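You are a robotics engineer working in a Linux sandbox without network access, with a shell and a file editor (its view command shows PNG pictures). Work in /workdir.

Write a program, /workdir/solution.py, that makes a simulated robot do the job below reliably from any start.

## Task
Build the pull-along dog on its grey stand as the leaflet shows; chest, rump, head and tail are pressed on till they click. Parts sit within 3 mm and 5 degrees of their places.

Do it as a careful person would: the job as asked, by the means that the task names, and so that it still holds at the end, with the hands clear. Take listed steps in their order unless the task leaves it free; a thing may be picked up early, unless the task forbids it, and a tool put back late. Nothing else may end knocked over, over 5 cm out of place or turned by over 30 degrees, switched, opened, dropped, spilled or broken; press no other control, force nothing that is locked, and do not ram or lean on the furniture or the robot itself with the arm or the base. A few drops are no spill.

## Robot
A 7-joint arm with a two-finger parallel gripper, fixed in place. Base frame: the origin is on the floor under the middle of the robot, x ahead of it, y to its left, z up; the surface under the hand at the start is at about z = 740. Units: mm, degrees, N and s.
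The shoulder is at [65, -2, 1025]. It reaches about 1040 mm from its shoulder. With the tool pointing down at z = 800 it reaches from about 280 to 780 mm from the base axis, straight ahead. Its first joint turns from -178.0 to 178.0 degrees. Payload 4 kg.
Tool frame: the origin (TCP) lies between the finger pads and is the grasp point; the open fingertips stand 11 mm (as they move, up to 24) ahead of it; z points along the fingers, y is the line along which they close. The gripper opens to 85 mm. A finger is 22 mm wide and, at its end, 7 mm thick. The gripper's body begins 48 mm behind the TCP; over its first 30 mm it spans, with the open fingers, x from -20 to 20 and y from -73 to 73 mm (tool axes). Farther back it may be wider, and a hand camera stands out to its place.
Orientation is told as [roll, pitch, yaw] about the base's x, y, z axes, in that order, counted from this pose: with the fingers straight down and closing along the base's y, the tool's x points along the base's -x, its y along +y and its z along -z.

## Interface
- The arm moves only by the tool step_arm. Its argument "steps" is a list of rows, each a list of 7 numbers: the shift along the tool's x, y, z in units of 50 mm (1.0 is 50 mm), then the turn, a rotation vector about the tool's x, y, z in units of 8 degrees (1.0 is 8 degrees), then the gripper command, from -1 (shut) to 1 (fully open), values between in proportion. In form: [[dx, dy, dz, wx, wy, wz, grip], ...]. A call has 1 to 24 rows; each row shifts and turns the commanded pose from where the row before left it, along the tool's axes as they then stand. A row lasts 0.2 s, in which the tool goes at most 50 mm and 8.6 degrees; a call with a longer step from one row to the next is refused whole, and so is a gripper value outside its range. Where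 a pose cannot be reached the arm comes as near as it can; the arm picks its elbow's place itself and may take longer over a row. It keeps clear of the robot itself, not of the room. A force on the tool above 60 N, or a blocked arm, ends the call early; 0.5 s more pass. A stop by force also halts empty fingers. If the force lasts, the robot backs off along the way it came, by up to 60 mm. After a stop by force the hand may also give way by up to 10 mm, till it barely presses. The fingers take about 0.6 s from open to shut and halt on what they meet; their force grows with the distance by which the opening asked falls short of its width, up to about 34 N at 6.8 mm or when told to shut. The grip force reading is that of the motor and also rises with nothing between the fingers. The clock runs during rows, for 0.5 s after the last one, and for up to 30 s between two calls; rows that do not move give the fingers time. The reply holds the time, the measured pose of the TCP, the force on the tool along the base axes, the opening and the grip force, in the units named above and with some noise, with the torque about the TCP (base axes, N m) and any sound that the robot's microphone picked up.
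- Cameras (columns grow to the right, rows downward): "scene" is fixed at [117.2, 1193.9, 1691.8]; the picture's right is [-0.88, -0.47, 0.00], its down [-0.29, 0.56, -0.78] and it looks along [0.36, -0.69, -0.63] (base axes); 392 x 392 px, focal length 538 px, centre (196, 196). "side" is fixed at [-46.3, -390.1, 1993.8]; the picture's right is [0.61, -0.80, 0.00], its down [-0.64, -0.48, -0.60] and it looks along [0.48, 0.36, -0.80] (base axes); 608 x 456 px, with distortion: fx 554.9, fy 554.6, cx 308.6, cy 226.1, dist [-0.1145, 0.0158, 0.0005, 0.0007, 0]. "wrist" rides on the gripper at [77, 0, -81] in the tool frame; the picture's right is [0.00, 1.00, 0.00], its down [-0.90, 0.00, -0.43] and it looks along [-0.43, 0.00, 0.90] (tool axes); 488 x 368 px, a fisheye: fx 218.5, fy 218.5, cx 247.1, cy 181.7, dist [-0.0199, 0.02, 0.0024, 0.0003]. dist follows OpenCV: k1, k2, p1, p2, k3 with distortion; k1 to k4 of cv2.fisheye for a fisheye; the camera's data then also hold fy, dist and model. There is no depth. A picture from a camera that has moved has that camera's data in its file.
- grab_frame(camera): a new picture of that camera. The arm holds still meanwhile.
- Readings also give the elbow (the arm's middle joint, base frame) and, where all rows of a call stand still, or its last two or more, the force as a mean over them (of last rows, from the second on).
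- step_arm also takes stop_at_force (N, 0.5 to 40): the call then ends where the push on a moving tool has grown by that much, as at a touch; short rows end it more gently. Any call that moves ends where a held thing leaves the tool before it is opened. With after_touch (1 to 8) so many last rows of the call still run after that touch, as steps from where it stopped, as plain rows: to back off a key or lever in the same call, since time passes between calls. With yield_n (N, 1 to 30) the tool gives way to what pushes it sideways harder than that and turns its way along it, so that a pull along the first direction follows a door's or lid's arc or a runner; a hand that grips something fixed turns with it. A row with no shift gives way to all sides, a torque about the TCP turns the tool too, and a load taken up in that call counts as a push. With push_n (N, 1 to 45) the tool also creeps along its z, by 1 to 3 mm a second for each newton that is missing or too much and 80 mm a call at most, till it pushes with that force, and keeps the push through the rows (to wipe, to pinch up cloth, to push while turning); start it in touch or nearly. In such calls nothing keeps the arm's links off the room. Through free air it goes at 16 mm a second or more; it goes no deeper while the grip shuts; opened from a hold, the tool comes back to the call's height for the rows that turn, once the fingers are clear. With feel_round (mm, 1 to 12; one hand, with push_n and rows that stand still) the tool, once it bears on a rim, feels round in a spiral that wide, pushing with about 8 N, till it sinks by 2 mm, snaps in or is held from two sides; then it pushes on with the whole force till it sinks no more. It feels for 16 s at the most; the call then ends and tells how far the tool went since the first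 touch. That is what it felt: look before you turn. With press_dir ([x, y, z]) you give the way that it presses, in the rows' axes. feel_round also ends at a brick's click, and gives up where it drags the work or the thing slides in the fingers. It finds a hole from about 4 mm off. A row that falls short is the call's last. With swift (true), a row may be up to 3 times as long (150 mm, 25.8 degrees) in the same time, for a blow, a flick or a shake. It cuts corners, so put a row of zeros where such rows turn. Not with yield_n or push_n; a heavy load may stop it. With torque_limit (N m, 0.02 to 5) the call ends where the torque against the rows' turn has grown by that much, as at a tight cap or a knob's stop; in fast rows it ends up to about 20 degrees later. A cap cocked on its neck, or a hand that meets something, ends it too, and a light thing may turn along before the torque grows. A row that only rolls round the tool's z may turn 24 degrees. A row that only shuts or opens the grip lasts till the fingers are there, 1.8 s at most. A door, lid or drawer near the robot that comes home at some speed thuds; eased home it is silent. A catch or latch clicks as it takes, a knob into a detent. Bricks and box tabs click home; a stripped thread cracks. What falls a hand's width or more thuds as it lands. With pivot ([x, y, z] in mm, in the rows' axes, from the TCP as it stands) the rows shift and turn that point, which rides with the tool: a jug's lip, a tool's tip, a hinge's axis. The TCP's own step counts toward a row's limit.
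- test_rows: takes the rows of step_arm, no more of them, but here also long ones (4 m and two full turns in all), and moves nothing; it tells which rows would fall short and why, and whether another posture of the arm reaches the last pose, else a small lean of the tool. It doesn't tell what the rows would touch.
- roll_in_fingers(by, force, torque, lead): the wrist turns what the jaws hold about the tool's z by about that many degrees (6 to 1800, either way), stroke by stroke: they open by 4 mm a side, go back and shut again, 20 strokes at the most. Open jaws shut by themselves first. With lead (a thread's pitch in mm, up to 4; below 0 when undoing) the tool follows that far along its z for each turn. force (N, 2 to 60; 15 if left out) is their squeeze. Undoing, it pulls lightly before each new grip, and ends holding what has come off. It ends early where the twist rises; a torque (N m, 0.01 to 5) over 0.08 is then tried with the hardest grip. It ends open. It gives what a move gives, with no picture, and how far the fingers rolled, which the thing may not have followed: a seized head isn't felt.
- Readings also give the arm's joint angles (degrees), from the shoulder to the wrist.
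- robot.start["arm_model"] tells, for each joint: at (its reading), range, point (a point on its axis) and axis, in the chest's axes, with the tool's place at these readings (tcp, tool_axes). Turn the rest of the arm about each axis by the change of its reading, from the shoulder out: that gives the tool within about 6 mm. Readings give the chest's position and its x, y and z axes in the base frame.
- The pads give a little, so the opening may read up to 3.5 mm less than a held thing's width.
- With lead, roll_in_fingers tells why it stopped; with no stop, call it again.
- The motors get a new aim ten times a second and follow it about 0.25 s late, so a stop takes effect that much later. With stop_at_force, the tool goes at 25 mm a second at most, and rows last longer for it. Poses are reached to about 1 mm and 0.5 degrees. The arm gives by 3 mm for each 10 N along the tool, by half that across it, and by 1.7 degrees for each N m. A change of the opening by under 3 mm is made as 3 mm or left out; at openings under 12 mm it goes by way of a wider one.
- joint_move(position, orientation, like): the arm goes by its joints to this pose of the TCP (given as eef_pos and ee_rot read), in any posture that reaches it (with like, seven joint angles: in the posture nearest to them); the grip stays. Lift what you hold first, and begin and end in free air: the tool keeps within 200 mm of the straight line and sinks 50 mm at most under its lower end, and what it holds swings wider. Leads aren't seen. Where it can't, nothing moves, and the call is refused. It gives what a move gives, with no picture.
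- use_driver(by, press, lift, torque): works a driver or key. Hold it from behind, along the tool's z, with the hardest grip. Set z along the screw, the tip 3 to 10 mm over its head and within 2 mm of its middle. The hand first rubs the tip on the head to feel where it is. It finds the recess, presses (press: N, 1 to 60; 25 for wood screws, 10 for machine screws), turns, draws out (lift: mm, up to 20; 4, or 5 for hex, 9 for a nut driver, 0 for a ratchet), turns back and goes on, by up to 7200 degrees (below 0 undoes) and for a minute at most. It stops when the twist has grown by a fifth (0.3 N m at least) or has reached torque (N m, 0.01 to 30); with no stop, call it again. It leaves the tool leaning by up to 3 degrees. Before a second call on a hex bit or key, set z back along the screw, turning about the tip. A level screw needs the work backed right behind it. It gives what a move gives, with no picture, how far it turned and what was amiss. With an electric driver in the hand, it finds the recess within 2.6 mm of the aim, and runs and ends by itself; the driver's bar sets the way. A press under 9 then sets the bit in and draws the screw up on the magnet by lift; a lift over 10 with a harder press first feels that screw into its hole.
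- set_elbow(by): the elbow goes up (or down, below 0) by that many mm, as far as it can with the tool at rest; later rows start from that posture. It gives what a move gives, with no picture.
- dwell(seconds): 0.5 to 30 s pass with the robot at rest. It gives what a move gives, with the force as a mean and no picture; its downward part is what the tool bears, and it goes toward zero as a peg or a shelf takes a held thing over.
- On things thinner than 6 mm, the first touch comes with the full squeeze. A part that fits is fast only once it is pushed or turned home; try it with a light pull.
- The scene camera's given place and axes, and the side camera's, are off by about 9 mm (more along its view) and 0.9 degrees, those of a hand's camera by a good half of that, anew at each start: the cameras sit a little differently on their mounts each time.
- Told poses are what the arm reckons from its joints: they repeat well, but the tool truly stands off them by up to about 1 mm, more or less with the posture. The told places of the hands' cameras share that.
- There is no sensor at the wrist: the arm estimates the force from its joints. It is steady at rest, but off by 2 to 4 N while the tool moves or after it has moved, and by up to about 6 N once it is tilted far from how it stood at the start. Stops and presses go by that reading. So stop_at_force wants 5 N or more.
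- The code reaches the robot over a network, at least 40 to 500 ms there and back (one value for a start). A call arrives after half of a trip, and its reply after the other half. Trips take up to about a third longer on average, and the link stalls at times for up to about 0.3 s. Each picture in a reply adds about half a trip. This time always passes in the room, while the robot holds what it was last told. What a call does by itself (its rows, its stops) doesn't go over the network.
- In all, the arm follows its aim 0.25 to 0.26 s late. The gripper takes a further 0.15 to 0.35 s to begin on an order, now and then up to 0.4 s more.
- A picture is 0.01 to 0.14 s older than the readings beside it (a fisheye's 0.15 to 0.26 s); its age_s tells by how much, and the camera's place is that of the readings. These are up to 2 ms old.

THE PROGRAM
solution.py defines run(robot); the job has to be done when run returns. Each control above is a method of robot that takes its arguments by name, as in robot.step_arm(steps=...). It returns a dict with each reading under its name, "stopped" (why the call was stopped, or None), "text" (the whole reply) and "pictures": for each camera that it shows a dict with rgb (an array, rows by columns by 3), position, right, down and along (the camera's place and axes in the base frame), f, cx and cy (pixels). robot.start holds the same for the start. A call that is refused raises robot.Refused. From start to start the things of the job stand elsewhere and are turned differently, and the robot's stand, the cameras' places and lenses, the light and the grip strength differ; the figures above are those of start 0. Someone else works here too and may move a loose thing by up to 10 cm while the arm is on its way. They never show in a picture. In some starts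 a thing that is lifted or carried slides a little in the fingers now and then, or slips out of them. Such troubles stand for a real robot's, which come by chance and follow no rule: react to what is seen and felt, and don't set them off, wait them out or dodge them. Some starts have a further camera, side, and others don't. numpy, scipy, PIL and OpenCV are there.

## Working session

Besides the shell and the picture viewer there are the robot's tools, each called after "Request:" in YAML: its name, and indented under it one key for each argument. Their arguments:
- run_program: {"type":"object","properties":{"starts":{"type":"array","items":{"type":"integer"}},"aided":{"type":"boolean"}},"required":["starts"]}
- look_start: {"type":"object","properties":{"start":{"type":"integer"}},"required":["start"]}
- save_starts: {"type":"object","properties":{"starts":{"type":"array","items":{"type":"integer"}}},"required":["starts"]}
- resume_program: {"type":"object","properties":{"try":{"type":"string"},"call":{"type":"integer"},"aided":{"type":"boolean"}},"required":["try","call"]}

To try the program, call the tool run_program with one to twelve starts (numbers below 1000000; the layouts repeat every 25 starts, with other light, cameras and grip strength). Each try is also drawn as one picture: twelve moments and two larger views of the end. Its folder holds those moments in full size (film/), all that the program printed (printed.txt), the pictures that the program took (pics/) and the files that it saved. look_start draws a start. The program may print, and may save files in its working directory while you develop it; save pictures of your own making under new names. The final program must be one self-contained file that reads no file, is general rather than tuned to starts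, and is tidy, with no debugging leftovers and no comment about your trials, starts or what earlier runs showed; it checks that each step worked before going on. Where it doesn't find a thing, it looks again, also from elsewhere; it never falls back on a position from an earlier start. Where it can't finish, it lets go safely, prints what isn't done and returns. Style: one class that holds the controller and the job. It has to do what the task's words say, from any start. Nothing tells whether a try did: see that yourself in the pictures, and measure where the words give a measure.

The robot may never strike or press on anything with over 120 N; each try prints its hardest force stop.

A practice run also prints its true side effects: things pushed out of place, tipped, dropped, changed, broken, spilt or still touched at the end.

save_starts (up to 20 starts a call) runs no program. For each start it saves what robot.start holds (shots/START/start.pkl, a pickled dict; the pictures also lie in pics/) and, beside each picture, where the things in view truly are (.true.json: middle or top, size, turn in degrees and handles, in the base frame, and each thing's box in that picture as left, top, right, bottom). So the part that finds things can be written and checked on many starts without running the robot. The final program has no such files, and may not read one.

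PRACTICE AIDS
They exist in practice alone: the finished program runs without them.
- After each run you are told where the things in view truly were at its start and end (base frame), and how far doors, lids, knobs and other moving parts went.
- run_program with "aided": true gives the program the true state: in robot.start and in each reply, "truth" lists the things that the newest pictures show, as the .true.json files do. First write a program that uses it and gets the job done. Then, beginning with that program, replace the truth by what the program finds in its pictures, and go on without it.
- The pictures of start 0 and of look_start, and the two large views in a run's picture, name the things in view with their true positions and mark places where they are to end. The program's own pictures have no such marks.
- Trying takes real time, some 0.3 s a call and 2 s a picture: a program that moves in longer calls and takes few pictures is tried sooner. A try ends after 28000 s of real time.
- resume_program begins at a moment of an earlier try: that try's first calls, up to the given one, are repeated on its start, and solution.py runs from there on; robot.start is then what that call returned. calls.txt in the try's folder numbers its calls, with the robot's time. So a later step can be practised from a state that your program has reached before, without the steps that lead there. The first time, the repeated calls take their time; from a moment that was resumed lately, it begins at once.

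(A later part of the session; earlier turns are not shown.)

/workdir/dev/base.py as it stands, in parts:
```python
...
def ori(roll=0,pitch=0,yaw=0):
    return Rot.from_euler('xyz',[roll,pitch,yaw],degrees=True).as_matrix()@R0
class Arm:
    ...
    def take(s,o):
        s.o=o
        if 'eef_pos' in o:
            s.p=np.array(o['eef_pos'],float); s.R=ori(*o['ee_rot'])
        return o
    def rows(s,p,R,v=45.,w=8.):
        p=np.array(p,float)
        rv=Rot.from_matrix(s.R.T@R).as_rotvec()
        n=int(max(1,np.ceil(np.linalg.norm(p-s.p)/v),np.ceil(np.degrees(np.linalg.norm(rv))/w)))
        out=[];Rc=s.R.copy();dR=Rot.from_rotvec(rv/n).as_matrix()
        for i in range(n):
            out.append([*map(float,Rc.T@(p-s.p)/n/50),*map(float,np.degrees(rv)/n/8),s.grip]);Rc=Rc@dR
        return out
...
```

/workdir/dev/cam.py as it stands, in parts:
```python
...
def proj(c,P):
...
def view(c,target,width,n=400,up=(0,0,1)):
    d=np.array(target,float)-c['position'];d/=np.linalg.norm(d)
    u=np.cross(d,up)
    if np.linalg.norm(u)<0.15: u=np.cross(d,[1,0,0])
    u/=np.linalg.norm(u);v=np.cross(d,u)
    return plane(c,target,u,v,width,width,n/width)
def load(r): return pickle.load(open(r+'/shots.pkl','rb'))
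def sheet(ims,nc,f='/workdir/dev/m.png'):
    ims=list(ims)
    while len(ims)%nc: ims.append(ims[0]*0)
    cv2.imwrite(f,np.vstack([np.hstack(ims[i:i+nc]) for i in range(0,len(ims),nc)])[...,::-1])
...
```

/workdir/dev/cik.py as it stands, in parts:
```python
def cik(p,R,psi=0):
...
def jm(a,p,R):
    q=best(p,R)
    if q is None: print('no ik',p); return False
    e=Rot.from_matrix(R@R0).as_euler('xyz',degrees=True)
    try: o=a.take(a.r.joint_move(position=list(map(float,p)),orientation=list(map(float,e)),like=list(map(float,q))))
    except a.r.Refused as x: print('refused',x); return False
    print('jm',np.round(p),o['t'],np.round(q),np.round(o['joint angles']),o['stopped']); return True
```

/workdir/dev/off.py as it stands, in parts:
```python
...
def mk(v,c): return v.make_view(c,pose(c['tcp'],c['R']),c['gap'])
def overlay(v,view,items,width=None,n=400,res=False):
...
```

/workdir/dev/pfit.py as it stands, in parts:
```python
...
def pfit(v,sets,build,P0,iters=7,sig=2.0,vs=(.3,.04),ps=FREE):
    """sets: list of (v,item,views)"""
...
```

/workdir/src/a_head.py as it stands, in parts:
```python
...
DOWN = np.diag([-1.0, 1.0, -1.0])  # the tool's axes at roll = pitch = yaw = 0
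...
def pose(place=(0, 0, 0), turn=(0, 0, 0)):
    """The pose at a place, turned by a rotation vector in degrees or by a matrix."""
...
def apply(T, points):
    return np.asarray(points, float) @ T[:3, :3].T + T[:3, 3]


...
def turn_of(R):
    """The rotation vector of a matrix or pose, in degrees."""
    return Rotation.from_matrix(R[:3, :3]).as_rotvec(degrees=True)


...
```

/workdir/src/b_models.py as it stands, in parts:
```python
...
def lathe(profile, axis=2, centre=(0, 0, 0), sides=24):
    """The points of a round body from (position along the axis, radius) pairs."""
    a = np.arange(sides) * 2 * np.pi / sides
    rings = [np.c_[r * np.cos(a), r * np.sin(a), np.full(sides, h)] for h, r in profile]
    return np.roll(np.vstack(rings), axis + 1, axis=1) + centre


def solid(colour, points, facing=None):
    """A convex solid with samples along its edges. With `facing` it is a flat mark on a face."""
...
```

View /workdir/start0/pics/000_scene.png

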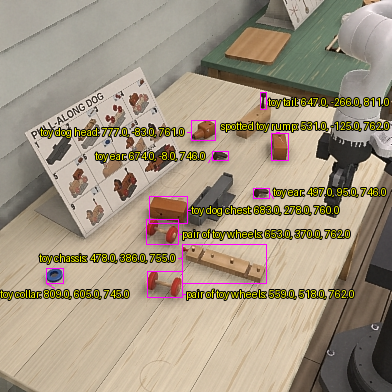

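View /workdir/start0/pics/000_side.png

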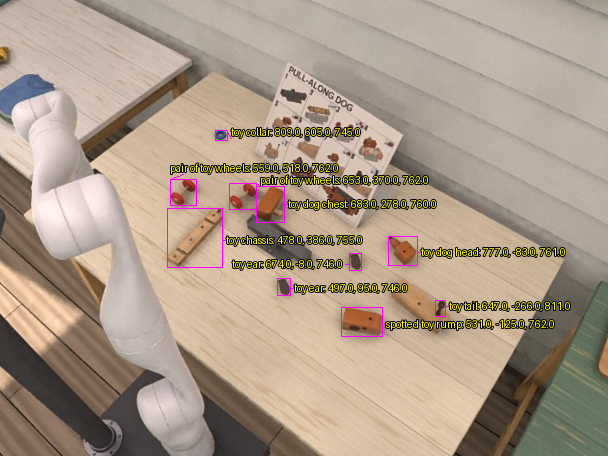

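```bash
cd /workdir && cat > dev/t2.py <<'E'
exec(open('/workdir/dev/off.py').read())
S=load('/workdir/runs/008_start10')
for i,c in enumerate(S): print(i,c['tag'],c['tcp'],[ (t['centre'],t['yaw'],t['tilt'],t['size']) for t in c['truth'] if t['name']=='toy ear'])
e=[t for t in S[-1]['truth'] if t['name']=='toy ear']
print(S[0]['truth'])
E
python dev/t2.py
```

```text
0 over [ 479.8 -300.1 1020.1] [([554.0, -118.0, 746.0], 1.0, 62, [26.0, 22.0, 44.0]), ([700.0, -110.0, 746.0], 102.0, 62, [26.0, 22.0, 44.0])]
1 over [ 480.    49.9 1020.1] [([554.0, -118.0, 746.0], 1.0, 62, [26.0, 22.0, 44.0]), ([700.0, -110.0, 746.0], 102.0, 62, [26.0, 22.0, 44.0])]
2 over [ 480.2  400.  1020.1] [([554.0, -118.0, 746.0], 1.0, 62, [26.0, 22.0, 44.0]), ([700.0, -110.0, 746.0], 102.0, 62, [26.0, 22.0, 44.0])]
3 ear [554.3 -92.8 805.4] [([554.0, -118.0, 746.0], 1.0, 62, [26.0, 22.0, 44.0]), ([700.0, -110.0, 746.0], 102.0, 62, [26.0, 22.0, 44.0])]
4 ear [ 553.8 -144.5  806.4] [([554.0, -118.0, 746.0], 1.0, 62, [26.0, 22.0, 44.0]), ([700.0, -110.0, 746.0], 102.0, 62, [26.0, 22.0, 44.0])]
5 ear [ 528.6 -117.9  805.4] [([554.0, -118.0, 746.0], 1.0, 62, [26.0, 22.0, 44.0]), ([700.0, -110.0, 746.0], 102.0, 62, [26.0, 22.0, 44.0])]
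6 ear [ 553.8 -119.2  811.1] [([554.0, -118.0, 746.0], 1.0, 62, [26.0, 22.0, 44.0]), ([700.0, -110.0, 746.0], 102.0, 62, [26.0, 22.0, 44.0])]
7 ear [ 553.5 -115.8  811.3] [([554.0, -118.0, 746.0], 1.0, 62, [26.0, 22.0, 44.0]), ([700.0, -110.0, 746.0], 102.0, 62, [26.0, 22.0, 44.0])]
8 ear [ 552.7 -117.8  812. ] [([554.0, -118.0, 746.0], 1.0, 62, [26.0, 22.0, 44.0]), ([700.0, -110.0, 746.0], 102.0, 62, [26.0, 22.0, 44.0])]
9 ear [ 555.6 -119.8  811.9] [([554.0, -118.0, 746.0], 1.0, 62, [26.0, 22.0, 44.0]), ([700.0, -110.0, 746.0], 102.0, 62, [26.0, 22.0, 44.0])]
10 ear [ 555.4 -116.5  811.9] [([554.0, -118.0, 746.0], 1.0, 62, [26.0, 22.0, 44.0]), ([700.0, -110.0, 746.0], 102.0, 62, [26.0, 22.0, 44.0])]
11 low [ 560.6 -120.5  785.9] [([554.0, -118.0, 746.0], 1.0, 62, [26.0, 22.0, 44.0]), ([700.0, -110.0, 746.0], 102.0, 62, [26.0, 22.0, 44.0])]
12 low [ 561.2 -116.9  786.1] [([554.0, -118.0, 746.0], 1.0, 62, [26.0, 22.0, 44.0]), ([700.0, -110.0, 746.0], 102.0, 62, [26.0, 22.0, 44.0])]
13 low [ 560.1 -114.6  786.4] [([554.0, -118.0, 746.0], 1.0, 62, [26.0, 22.0, 44.0]), ([700.0, -110.0, 746.0], 102.0, 62, [26.0, 22.0, 44.0])]
[{'name': 'toy chassis', 'centre': [517.0, 514.0, 755.0], 'size': [208.0, 40.0, 30.0], 'yaw': 74.0, 'tilt': 0, 'foot_top_z': [740.0, 770.0]}, {'name': 'pair of toy wheels', 'centre': [676.0, 342.0, 762.0], 'size': [44.0, 44.0, 70.0], 'yaw': -93.0, 'tilt': 90, 'foot_top_z': [737.0, 787.0]}, {'name': 'pair of toy wheels', 'centre': [754.0, 437.0, 762.0], 'size': [44.0, 44.0, 70.0], 'yaw': -100.0, 'tilt': 90, 'foot_top_z': [737.0, 787.0]}, {'name': 'toy collar', 'centre': [436.0, 323.0, 745.0], 'size': [38.0, 38.0, 10.0], 'yaw': -83.0, 'tilt': 0, 'foot_top_z': [740.0, 750.0]}, {'name': 'toy ear', 'centre': [554.0, -118.0, 746.0], 'size': [26.0, 22.0, 44.0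], 'yaw': 1.0, 'tilt': 62, 'foot_top_z': [726.0, 766.0]}, {'name': 'toy ear', 'centre': [700.0, -110.0, 746.0], 'size': [26.0, 22.0, 44.0], 'yaw': 102.0, 'tilt': 62, 'foot_top_z': [726.0, 766.0]}, {'name': 'toy dog chest', 'centre': [589.0, -278.0, 760.0], 'size': [94.0, 40.0, 70.0], 'yaw': -2.0, 'tilt': 90, 'foot_top_z': [740.0, 780.0]}, {'name': 'spotted toy rump', 'centre': [723.0, 42.0, 762.0], 'size': [94.0, 40.0, 44.0], 'yaw': 2.0, 'tilt': 0, 'foot_top_z': [740.0, 784.0]}, {'name': 'toy dog head', 'centre': [775.0, 131.0, 761.0], 'size': [87.0, 40.0, 42.0], 'yaw': 135.0, 'tilt': 0, 'foot_top_z': [740.0, 782.0]}, {'name': 'toy tail', 'centre': [838.0, -268.0, 811.0], 'size': [18.0, 18.0, 66.0], 'yaw': -73.0, 'tilt': 0, 'foot_top_z': [778.0, 844.0]}, {'name': 'peg block', 'centre': [824.0, -220.0, 765.0], 'size': [150.0, 40.0, 50.0], 'yaw': -73.0, 'tilt': 0, 'foot_top_z': [740.0, 790.0]}]
```

```bash
cd /workdir && cat > dev/t2.py <<'E'
exec(open('/workdir/dev/pfit.py').read().split("if __name__")[0])
sets=[];ims=[]
S=load('/workdir/runs/008_start10')
v=V(); v.mount=np.eye(4)
v.all=[x for x in map(truth_pose,S[0]['truth']) if x]
it=v.all[4]
W=[mk(v,c) for c in S[3:]]
for k in range(3):
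  print(v.fit(W,[([it],FREE)],reaches=(10,6,4,2.5,1.5,1.5),mount=np.array([4,4,4,.5,.5,.5])),v.mount[:3,3],turn_of(v.mount))
def ear(p):
    flap=[(p.w0,p.h),(p.w1,p.z1),(p.w2,p.z2),(p.w3,p.z3)]
    return [solid(BROWN, box((-p.tw, p.tw), (p.ti, p.fi), (p.tz, p.h))),solid(BROWN, np.array([(s*x, y, z) for x, z in flap for s in both for y in (p.fi, 15.5)])),solid(WOOD, lathe([(p.pz, p.pr), (p.tz, p.pr)],2,(0,p.py,0), sides=12))]
pfit(v,[(v,it,W)],ear,dict(w0=9,h=8,w1=13,z1=-25,w2=8,z2=-33,w3=2,z3=-36,tw=9,ti=-6.5,fi=10.5,pz=-11,pr=2.8,py=0,tz=0),iters=10)
print(Rotation.from_matrix(it.pose[:3,:3]).as_euler('xyz',degrees=True),it.pose[:3,3])
sheet([overlay(v,W[i],[it],n=400) for i in (0,1,2,3,4,5,6,7,8,9,10)],4)
E
python dev/t2.py
```

```text
[0.6443420864891026] [2.12 1.02 4.05] [-0.02  0.24  0.2 ]
[0.6435078415456575] [2.09 1.02 4.05] [-0.02  0.26  0.2 ]
[0.6437045782233768] [2.08 1.02 4.05] [-0.02  0.26  0.2 ]
ear w0=8.80(0.1) h=7.75(0.5) w1=13.15(0.1) z1=-24.79(0.5) w2=7.68(0.5) z2=-32.06(0.6) w3=2.58(0.3) z3=-35.58(0.5) tw=8.71(0.1) ti=-5.76(0.1) fi=10.27(0.1) pz=-11.20(0.5) pr=2.83(0.2) py=-0.40(0.2) tz=0.46(0.5) res 0.2 [ 554.43 -104.52  747.11]
[  62.22    0.24 -178.84] [ 554.43 -104.52  747.11]
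```

View /workdir/dev/m.png

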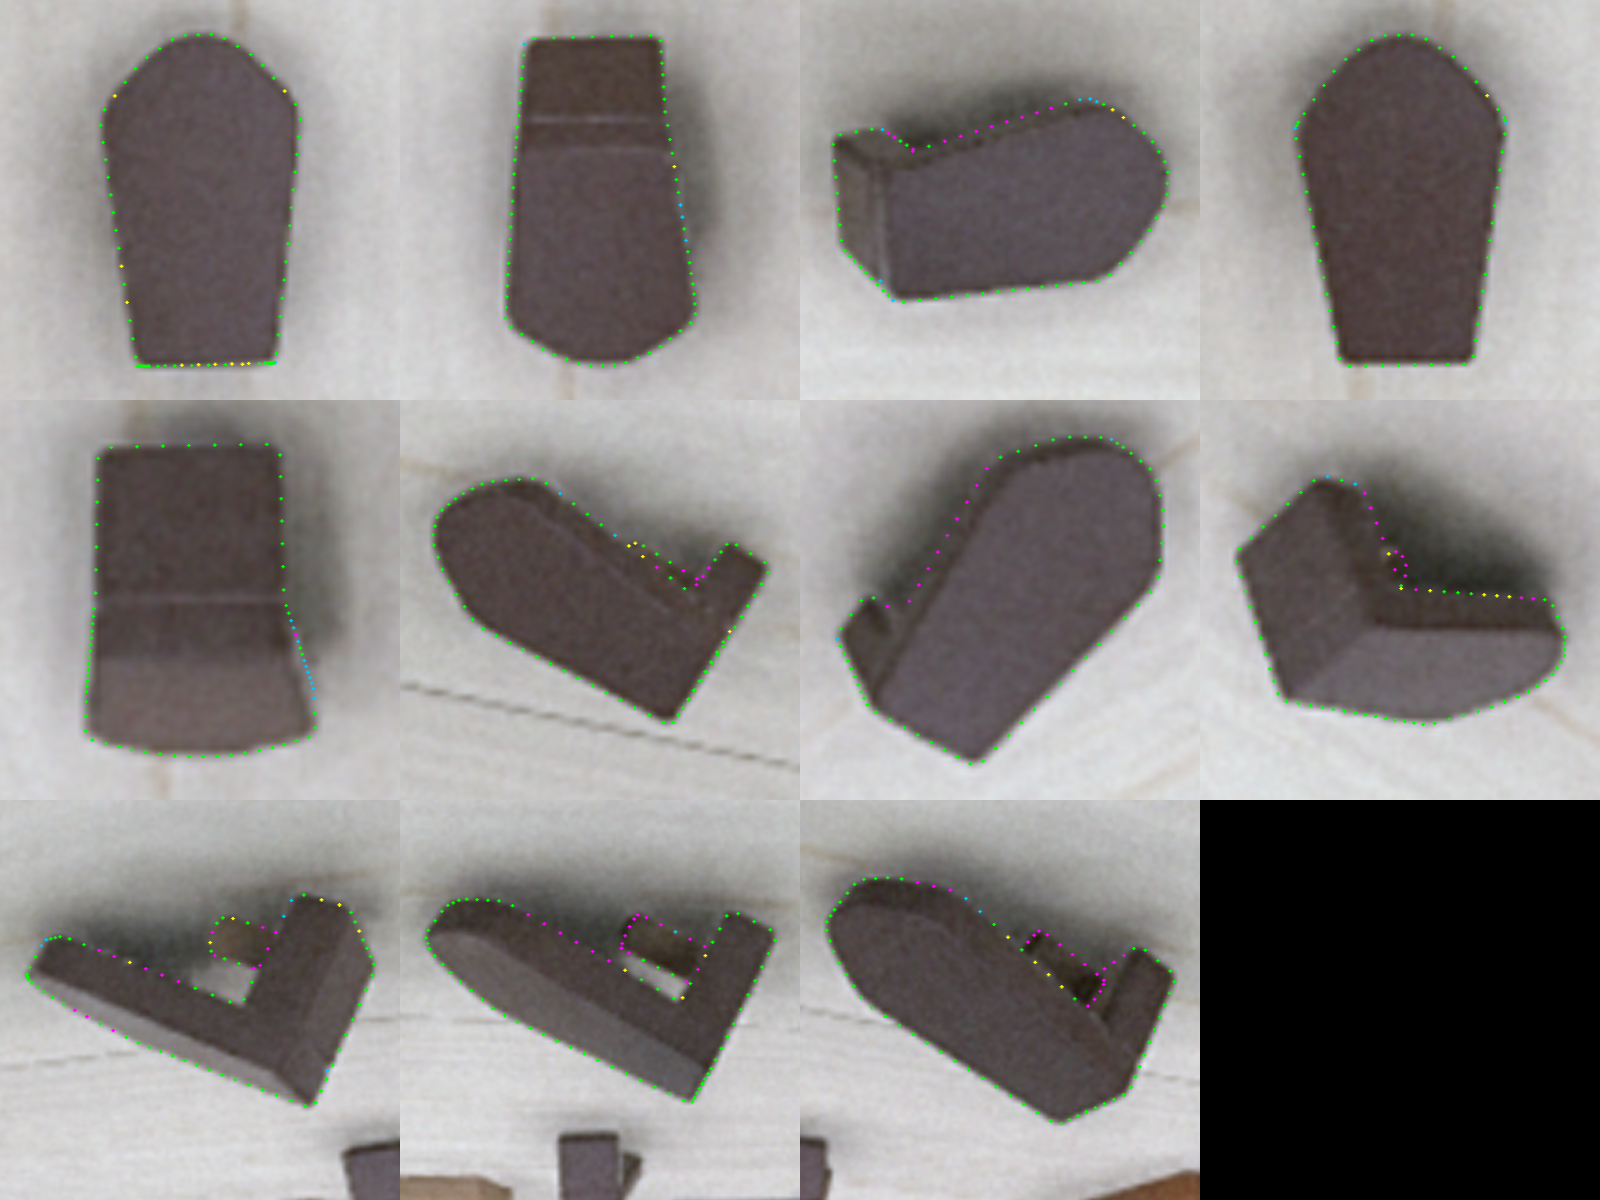

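```bash
cd /workdir
cat > dev/t3.py <<'E'
exec(open('/workdir/dev/off.py').read())
ims=[]
for n in range(40):
    s=pickle.load(open(f'/workdir/shots/{n}/start.pkl','rb'))
    if n<3 or n==30:
        print(s['eef_pos'],s['ee_rot'],s['chest position'] if 'chest position' in s else list(s), [ (j['at'],j['range'],np.round(j['point'])) for j in s['arm_model']['joints']] if 'joints' in s['arm_model'] else s['arm_model'])
    c=s['pictures']['scene']
    T=pose(s['eef_pos'],Rotation.from_euler('xyz',s['ee_rot'],degrees=True).as_matrix()@DOWN)
    tgt=apply(T,[20,0,-90]);px=CAM.proj(c,tgt)
    if 50<px[0]<345 and 50<px[1]<345 and len(ims)<8:
        im=CAM.view(c,tgt,330,400)
        ims.append(im)
print(len(ims))
sheet(ims,4)
E
python dev/t3.py; ls runs/007_start9 runs/007_start9/film; cat runs/008_start10/calls.txt | head -30
```

```text
[238.9, 392.4, 1051.2] [-0.1, 0.0, 0.1] [0.0, 0.1, 1024.9] {'at': [63.87, 17.27, -2.02, 84.87, 0.65, 77.95, 114.18], 'range': [[-175.0, 175.0], [-126.0, 126.0], [-175.0, 175.0], [2.0, 145.0], [-175.0, 175.0], [-117.0, 117.0], [-175.0, 175.0]], 'point': [[60.0, 0.0, -128.4], [64.8, -2.4, 0.0], [98.1, 50.9, 200.9], [119.7, 109.6, 401.9], [197.0, 298.3, 358.1], [239.1, 392.9, 335.9], [239.0, 392.7, 168.4]], 'axis': [[0.0, 0.0, 1.0], [-0.8978, 0.4403, 0.0], [-0.1307, -0.2666, -0.9549], [-0.9121, 0.4099, 0.0104], [-0.3988, -0.8926, 0.2102], [-0.9131, 0.4078, -0.0006], [0.0001, 0.0015, 1.0]], 'slides': [False, False, False, False, False, False, False], 'tcp': [238.9, 392.5, 26.4], 'tool_axes': [[-1.0, -0.0021, 0.0001], [-0.0021, 1.0, -0.0015], [-0.0001, -0.0015, -1.0]]}
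[438.2, 139.3, 1068.8] [0.0, 0.0, 0.0] [0.0, -0.0, 1024.7] {'at': [-22.71, 23.66, -63.45, 86.07, 21.14, 83.35, 138.75], 'range': [[-175.0, 175.0], [-126.0, 126.0], [-175.0, 175.0], [2.0, 145.0], [-175.0, 175.0], [-117.0, 117.0], [-175.0, 175.0]], 'point': [[60.0, 0.0, -128.4], [57.9, -5.0, 0.0], [133.3, -43.4, 192.7], [207.5, -71.4, 387.7], [359.4, 69.8, 365.8], [438.4, 139.3, 353.5], [438.2, 139.5, 186.0]], 'axis': [[0.0, 0.0, 1.0], [0.3861, 0.9225, 0.0], [-0.3701, 0.1549, -0.916], [-0.5833, 0.7287, 0.3589], [-0.7467, -0.6549, 0.1161], [-0.6593, 0.7519, 0.0007], [0.0007, -0.0003, 1.0]], 'slides': [False, False, False, False, False, False, False], 'tcp': [438.0, 139.5, 44.0], 'tool_axes': [[-1.0, 0.0001, 0.0007], [0.0001, 1.0, 0.0003], [-0.0007, 0.0003, -1.0]]}
[528.0, 127.2, 1076.1] [0.0, 0.1, -0.1] [0.0, 0.0, 1024.8] {'at': [-10.13, 30.45, -45.76, 68.97, 21.23, 88.89, 148.11], 'range': [[-175.0, 175.0], [-126.0, 126.0], [-175.0, 175.0], [2.0, 145.0], [-175.0, 175.0], [-117.0, 117.0], [-175.0, 175.0]], 'point': [[60.0, 0.0, -128.4], [59.1, -5.3, 0.0], [162.9, -30.3, 181.4], [264.7, -44.0, 365.0], [438.7, 71.0, 363.1], [528.5, 127.1, 360.9], [528.2, 127.3, 193.4]], 'axis': [[0.0, 0.0, 1.0], [0.1759, 0.9844, 0.0], [-0.4989, 0.0891, -0.8621], [-0.4853, 0.7954, 0.3631], [-0.8493, -0.5276, 0.0206], [-0.5276, 0.8495, 0.001], [0.0016, -0.0002, 1.0]], 'slides': [False, False, False, False, False, False, False], 'tcp': [528.0, 127.3, 51.4], 'tool_axes': [[-1.0, 0.0007, 0.0016], [0.0007, 1.0, 0.0002], [-0.0016, 0.0002, -1.0]]}
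[408.1, 186.6, 1080.9] [-0.1, -0.1, 0.3] [-0.1, 0.1, 1024.8] {'at': [-0.71, 14.88, -37.86, 86.12, 9.27, 82.07, 142.78], 'range': [[-175.0, 175.0], [-126.0, 126.0], [-175.0, 175.0], [2.0, 145.0], [-175.0, 175.0], [-117.0, 117.0], [-175.0, 175.0]], 'point': [[60.0, 0.0, -128.4], [59.9, -5.4, 0.0], [113.9, -12.4, 203.3], [164.2, -8.0, 407.6], [324.4, 122.7, 380.1], [407.5, 186.6, 365.6], [407.8, 186.6, 198.1]], 'axis': [[0.0, 0.0, 1.0], [0.0124, 0.9999, 0.0], [-0.2569, 0.0032, -0.9664], [-0.5833, 0.7968, 0.1576], [-0.7862, -0.6026, 0.137], [-0.6085, 0.7935, -0.0019], [-0.002, 0.0009, 1.0]], 'slides': [False, False, False, False, False, False, False], 'tcp': [408.0, 186.5, 56.1], 'tool_axes': [[-1.0, -0.0046, -0.002], [-0.0046, 1.0, -0.0009], [0.002, -0.0009, -1.0]]}
8
runs/007_start9:
calls.txt
film
film.png
pics
printed.txt
shots.pkl
solution.py

runs/007_start9/film:
00_0s.png
01_6s.png
02_16s.png
03_21s.png
04_26s.png
05_37s.png
06_42s.png
07_56s.png
08_63s.png
09_70s.png
10_80s.png
11_82s.png
1 9.1 s joint_move
2 10.3 s dwell
3 10.4 s grab_frame
4 13.2 s joint_move
5 14.4 s dwell
6 14.6 s grab_frame
7 17.9 s joint_move
8 19.1 s dwell
9 19.3 s grab_frame
10 23.7 s joint_move
11 29.2 s step_arm
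12 30.3 s dwell
13 30.5 s grab_frame
14 31.9 s step_arm
15 42.0 s joint_move
16 47.2 s step_arm
17 48.4 s dwell
18 48.6 s grab_frame
19 50.0 s step_arm
20 55.4 s joint_move
21 60.7 s step_arm
22 61.9 s dwell
23 62.1 s grab_frame
24 63.6 s step_arm
25 67.9 s joint_move
26 69.2 s step_arm
27 70.3 s dwell
28 70.5 s grab_frame
29 71.9 s step_arm
30 79.1 s joint_move
```

View /workdir/dev/m.png

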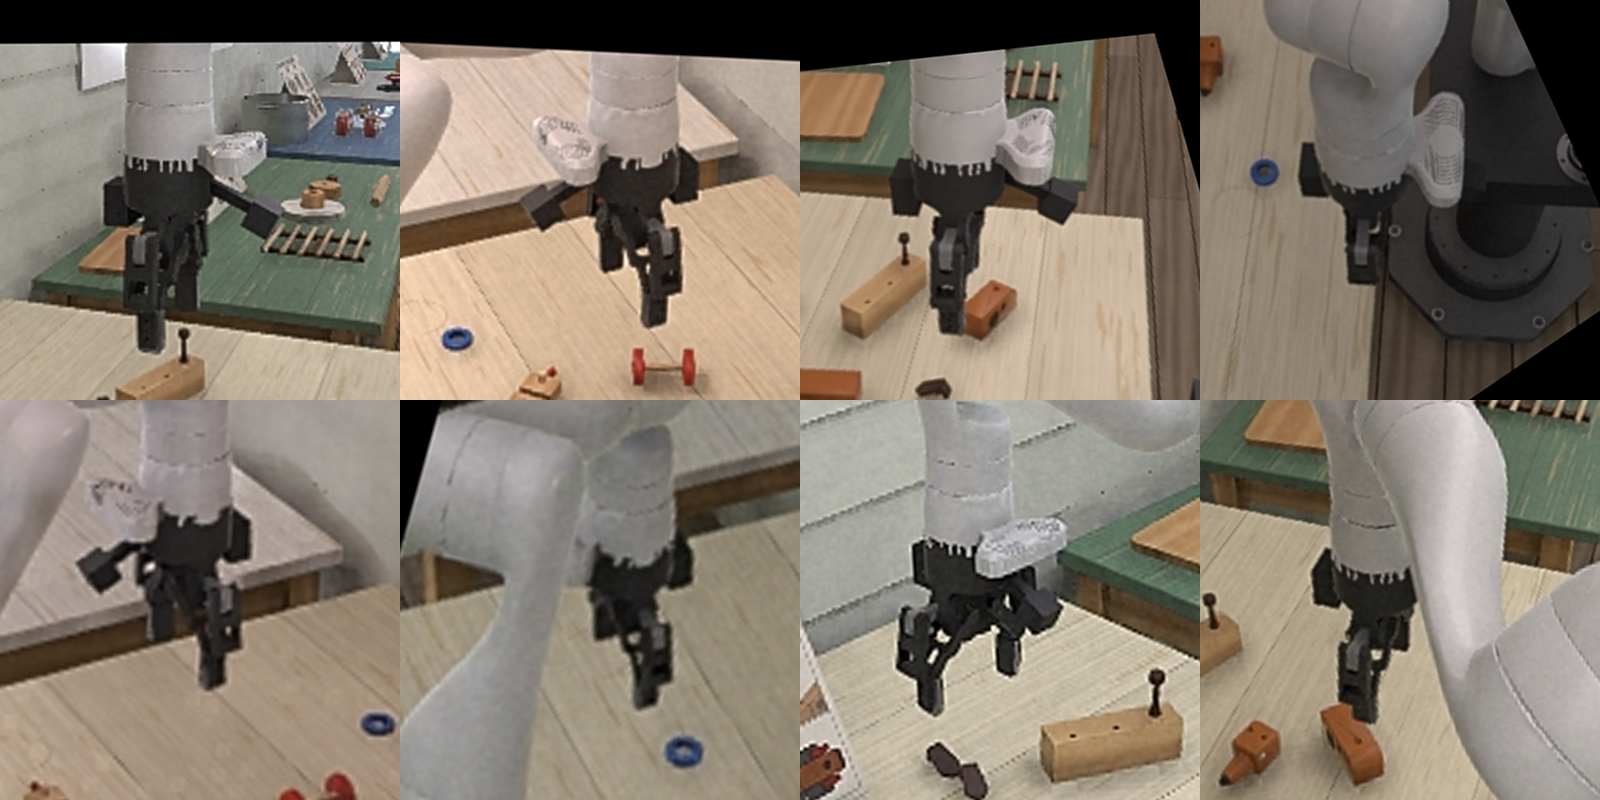

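```bash
cd /workdir && cat dev/base.py dev/cik.py > solution.py && cat >> solution.py <<'E'
def run(robot):
    a=Arm(robot)
    jm(a,[450,450,900],ori(0,0,150))
    t=time.time()
    def arc(r,az0,az1,y0,y1,t0=0,t1=0):
        n=20
        Rc=a.R.copy();pc=a.p.copy();rows=[]
        for i in range(1,n+1):
            f=i/n;az=np.radians(az0+(az1-az0)*f)
            p=np.array([r*np.cos(az),r*np.sin(az),900]);R=ori(0,t0+(t1-t0)*f,y0+(y1-y0)*f)
            rows.append([*map(float,Rc.T@(p-pc)/50),*map(float,Rot.from_matrix(Rc.T@R).as_rotvec(degrees=True)/8),1.0]);Rc=R;pc=p
        o=a.take(robot.step_arm(steps=rows));print(o['t'],np.round(a.p-p,1),np.round(o['joint angles']),np.round(cik(p,R)),o['stopped'])
    arc(636,45,-20,150,270)
    arc(636,-20,20,270,150)
    arc(636,20,-20,150,30)
    arc(636,-20,0,30,0)
    arc(636,0,0,0,0,0,-30)
    arc(636,0,10,0,90,-30,0)
    arc(636,10,0,90,180,0,35)
    jm(a,[450,450,900],ori(0,0,100))
    jm(a,[450,-450,900],ori(0,0,260))
E
```

```text
(no output)
```

Request:
run_program:
  starts: [0]
  aided: true

```text
start 0: the program ran to its end; ended at 66 s after 10 calls; force stops 0; side effects: none; picture: runs/009_start0/film.png
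truly, at the start (base frame, mm): toy chassis middle [478.0, 386.0, 755.0], turned -175.0 degrees; pair of toy wheels middle [653.0, 370.0, 762.0], turned -91.0 degrees; pair of toy wheels middle [559.0, 518.0, 762.0], turned -81.0 degrees; toy collar middle [809.0, 605.0, 745.0], turned 159.0 degrees; toy ear middle [497.0, 95.0, 746.0], turned -30.0 degrees; toy ear middle [674.0, -8.0, 746.0], turned -39.0 degrees; toy dog chest middle [683.0, 278.0, 760.0], turned 13.0 degrees; spotted toy rump middle [531.0, -125.0, 762.0], turned -64.0 degrees; toy dog head middle [777.0, -83.0, 761.0], turned -108.0 degrees; toy tail middle [647.0, -266.0, 811.0], turned -98.0 degrees
truly, at the end (base frame, mm): toy chassis middle [478.0, 386.0, 755.0], turned -175.0 degrees; pair of toy wheels middle [653.0, 370.0, 762.0], turned -91.0 degrees; pair of toy wheels middle [559.0, 518.0, 762.0], turned -81.0 degrees; toy collar middle [809.0, 605.0, 745.0], turned 159.0 degrees; toy ear middle [497.0, 95.0, 746.0], turned -30.0 degrees; toy ear middle [674.0, -8.0, 746.0], turned -39.0 degrees; toy dog chest middle [683.0, 278.0, 760.0], turned 13.0 degrees; spotted toy rump middle [531.0, -125.0, 762.0], turned -64.0 degrees; toy dog head middle [777.0, -83.0, 761.0], turned -108.0 degrees; toy tail middle [647.0, -266.0, 811.0], turned -98.0 degrees; peg block middle [654.0, -217.0, 765.0], turned -98.0 degrees
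jm [450 450 900] 10.6 [ 49.  46.   0.  65.  -0.  70. -79.] [ 49.  46.   1.  65.  -1.  70. -78.] None
15.6 [1.6 1.  1.9] [-36.  47. -29.  68.  22.  70.  98.] [-22.  44.   0.  69.  -0.  67. 112.] None
20.5 [ 2.8  0.4 -1.9] [ 22.  44.   0.  68.   0.  68. -52.] [ 22.  44.  -0.  69.   0.  67. -52.] None
25.5 [-0.  -0.6 -1.8] [  -8.   46.   30.   70.  -23.   70. -112.] [ -22.   44.    0.   69.   -0.   67. -128.] None
30.4 [-0.8  0.2 -2.6] [  19.   47.   38.   71.  -28.   71. -161.] [   0.   43.   -0.   70.   -0.   67. -180.] None
35.3 [ 1.1 -0.2  1.3] [  18.   30.   26.  108.  -45.   19. -139.] [   0.   29.   -0.  107.   -0.   14. -180.] None
40.3 [-0.1  0.9 -0.7] [ 18.  43.  13.  70.  -9.  68. -95.] [  11.   43.    0.   70.   -0.   67. -101.] None
45.3 [ 0.6 -0.5  1.2] [ -4.  28.  -5. 112.  28.   5. -27.] [  0.  28.   0. 112.   0.   5.  -0.] None
jm [450 450 900] 51.6 [  49.   46.    0.   65.   -0.   70. -129.] [  50.   46.    2.   65.   -2.   70. -128.] None
jm [ 450 -450  900] 65.6 [-49.  46.  -0.  65.   0.  70. 129.] [-49.  46.   0.  65.   0.  69. 129.] None
```

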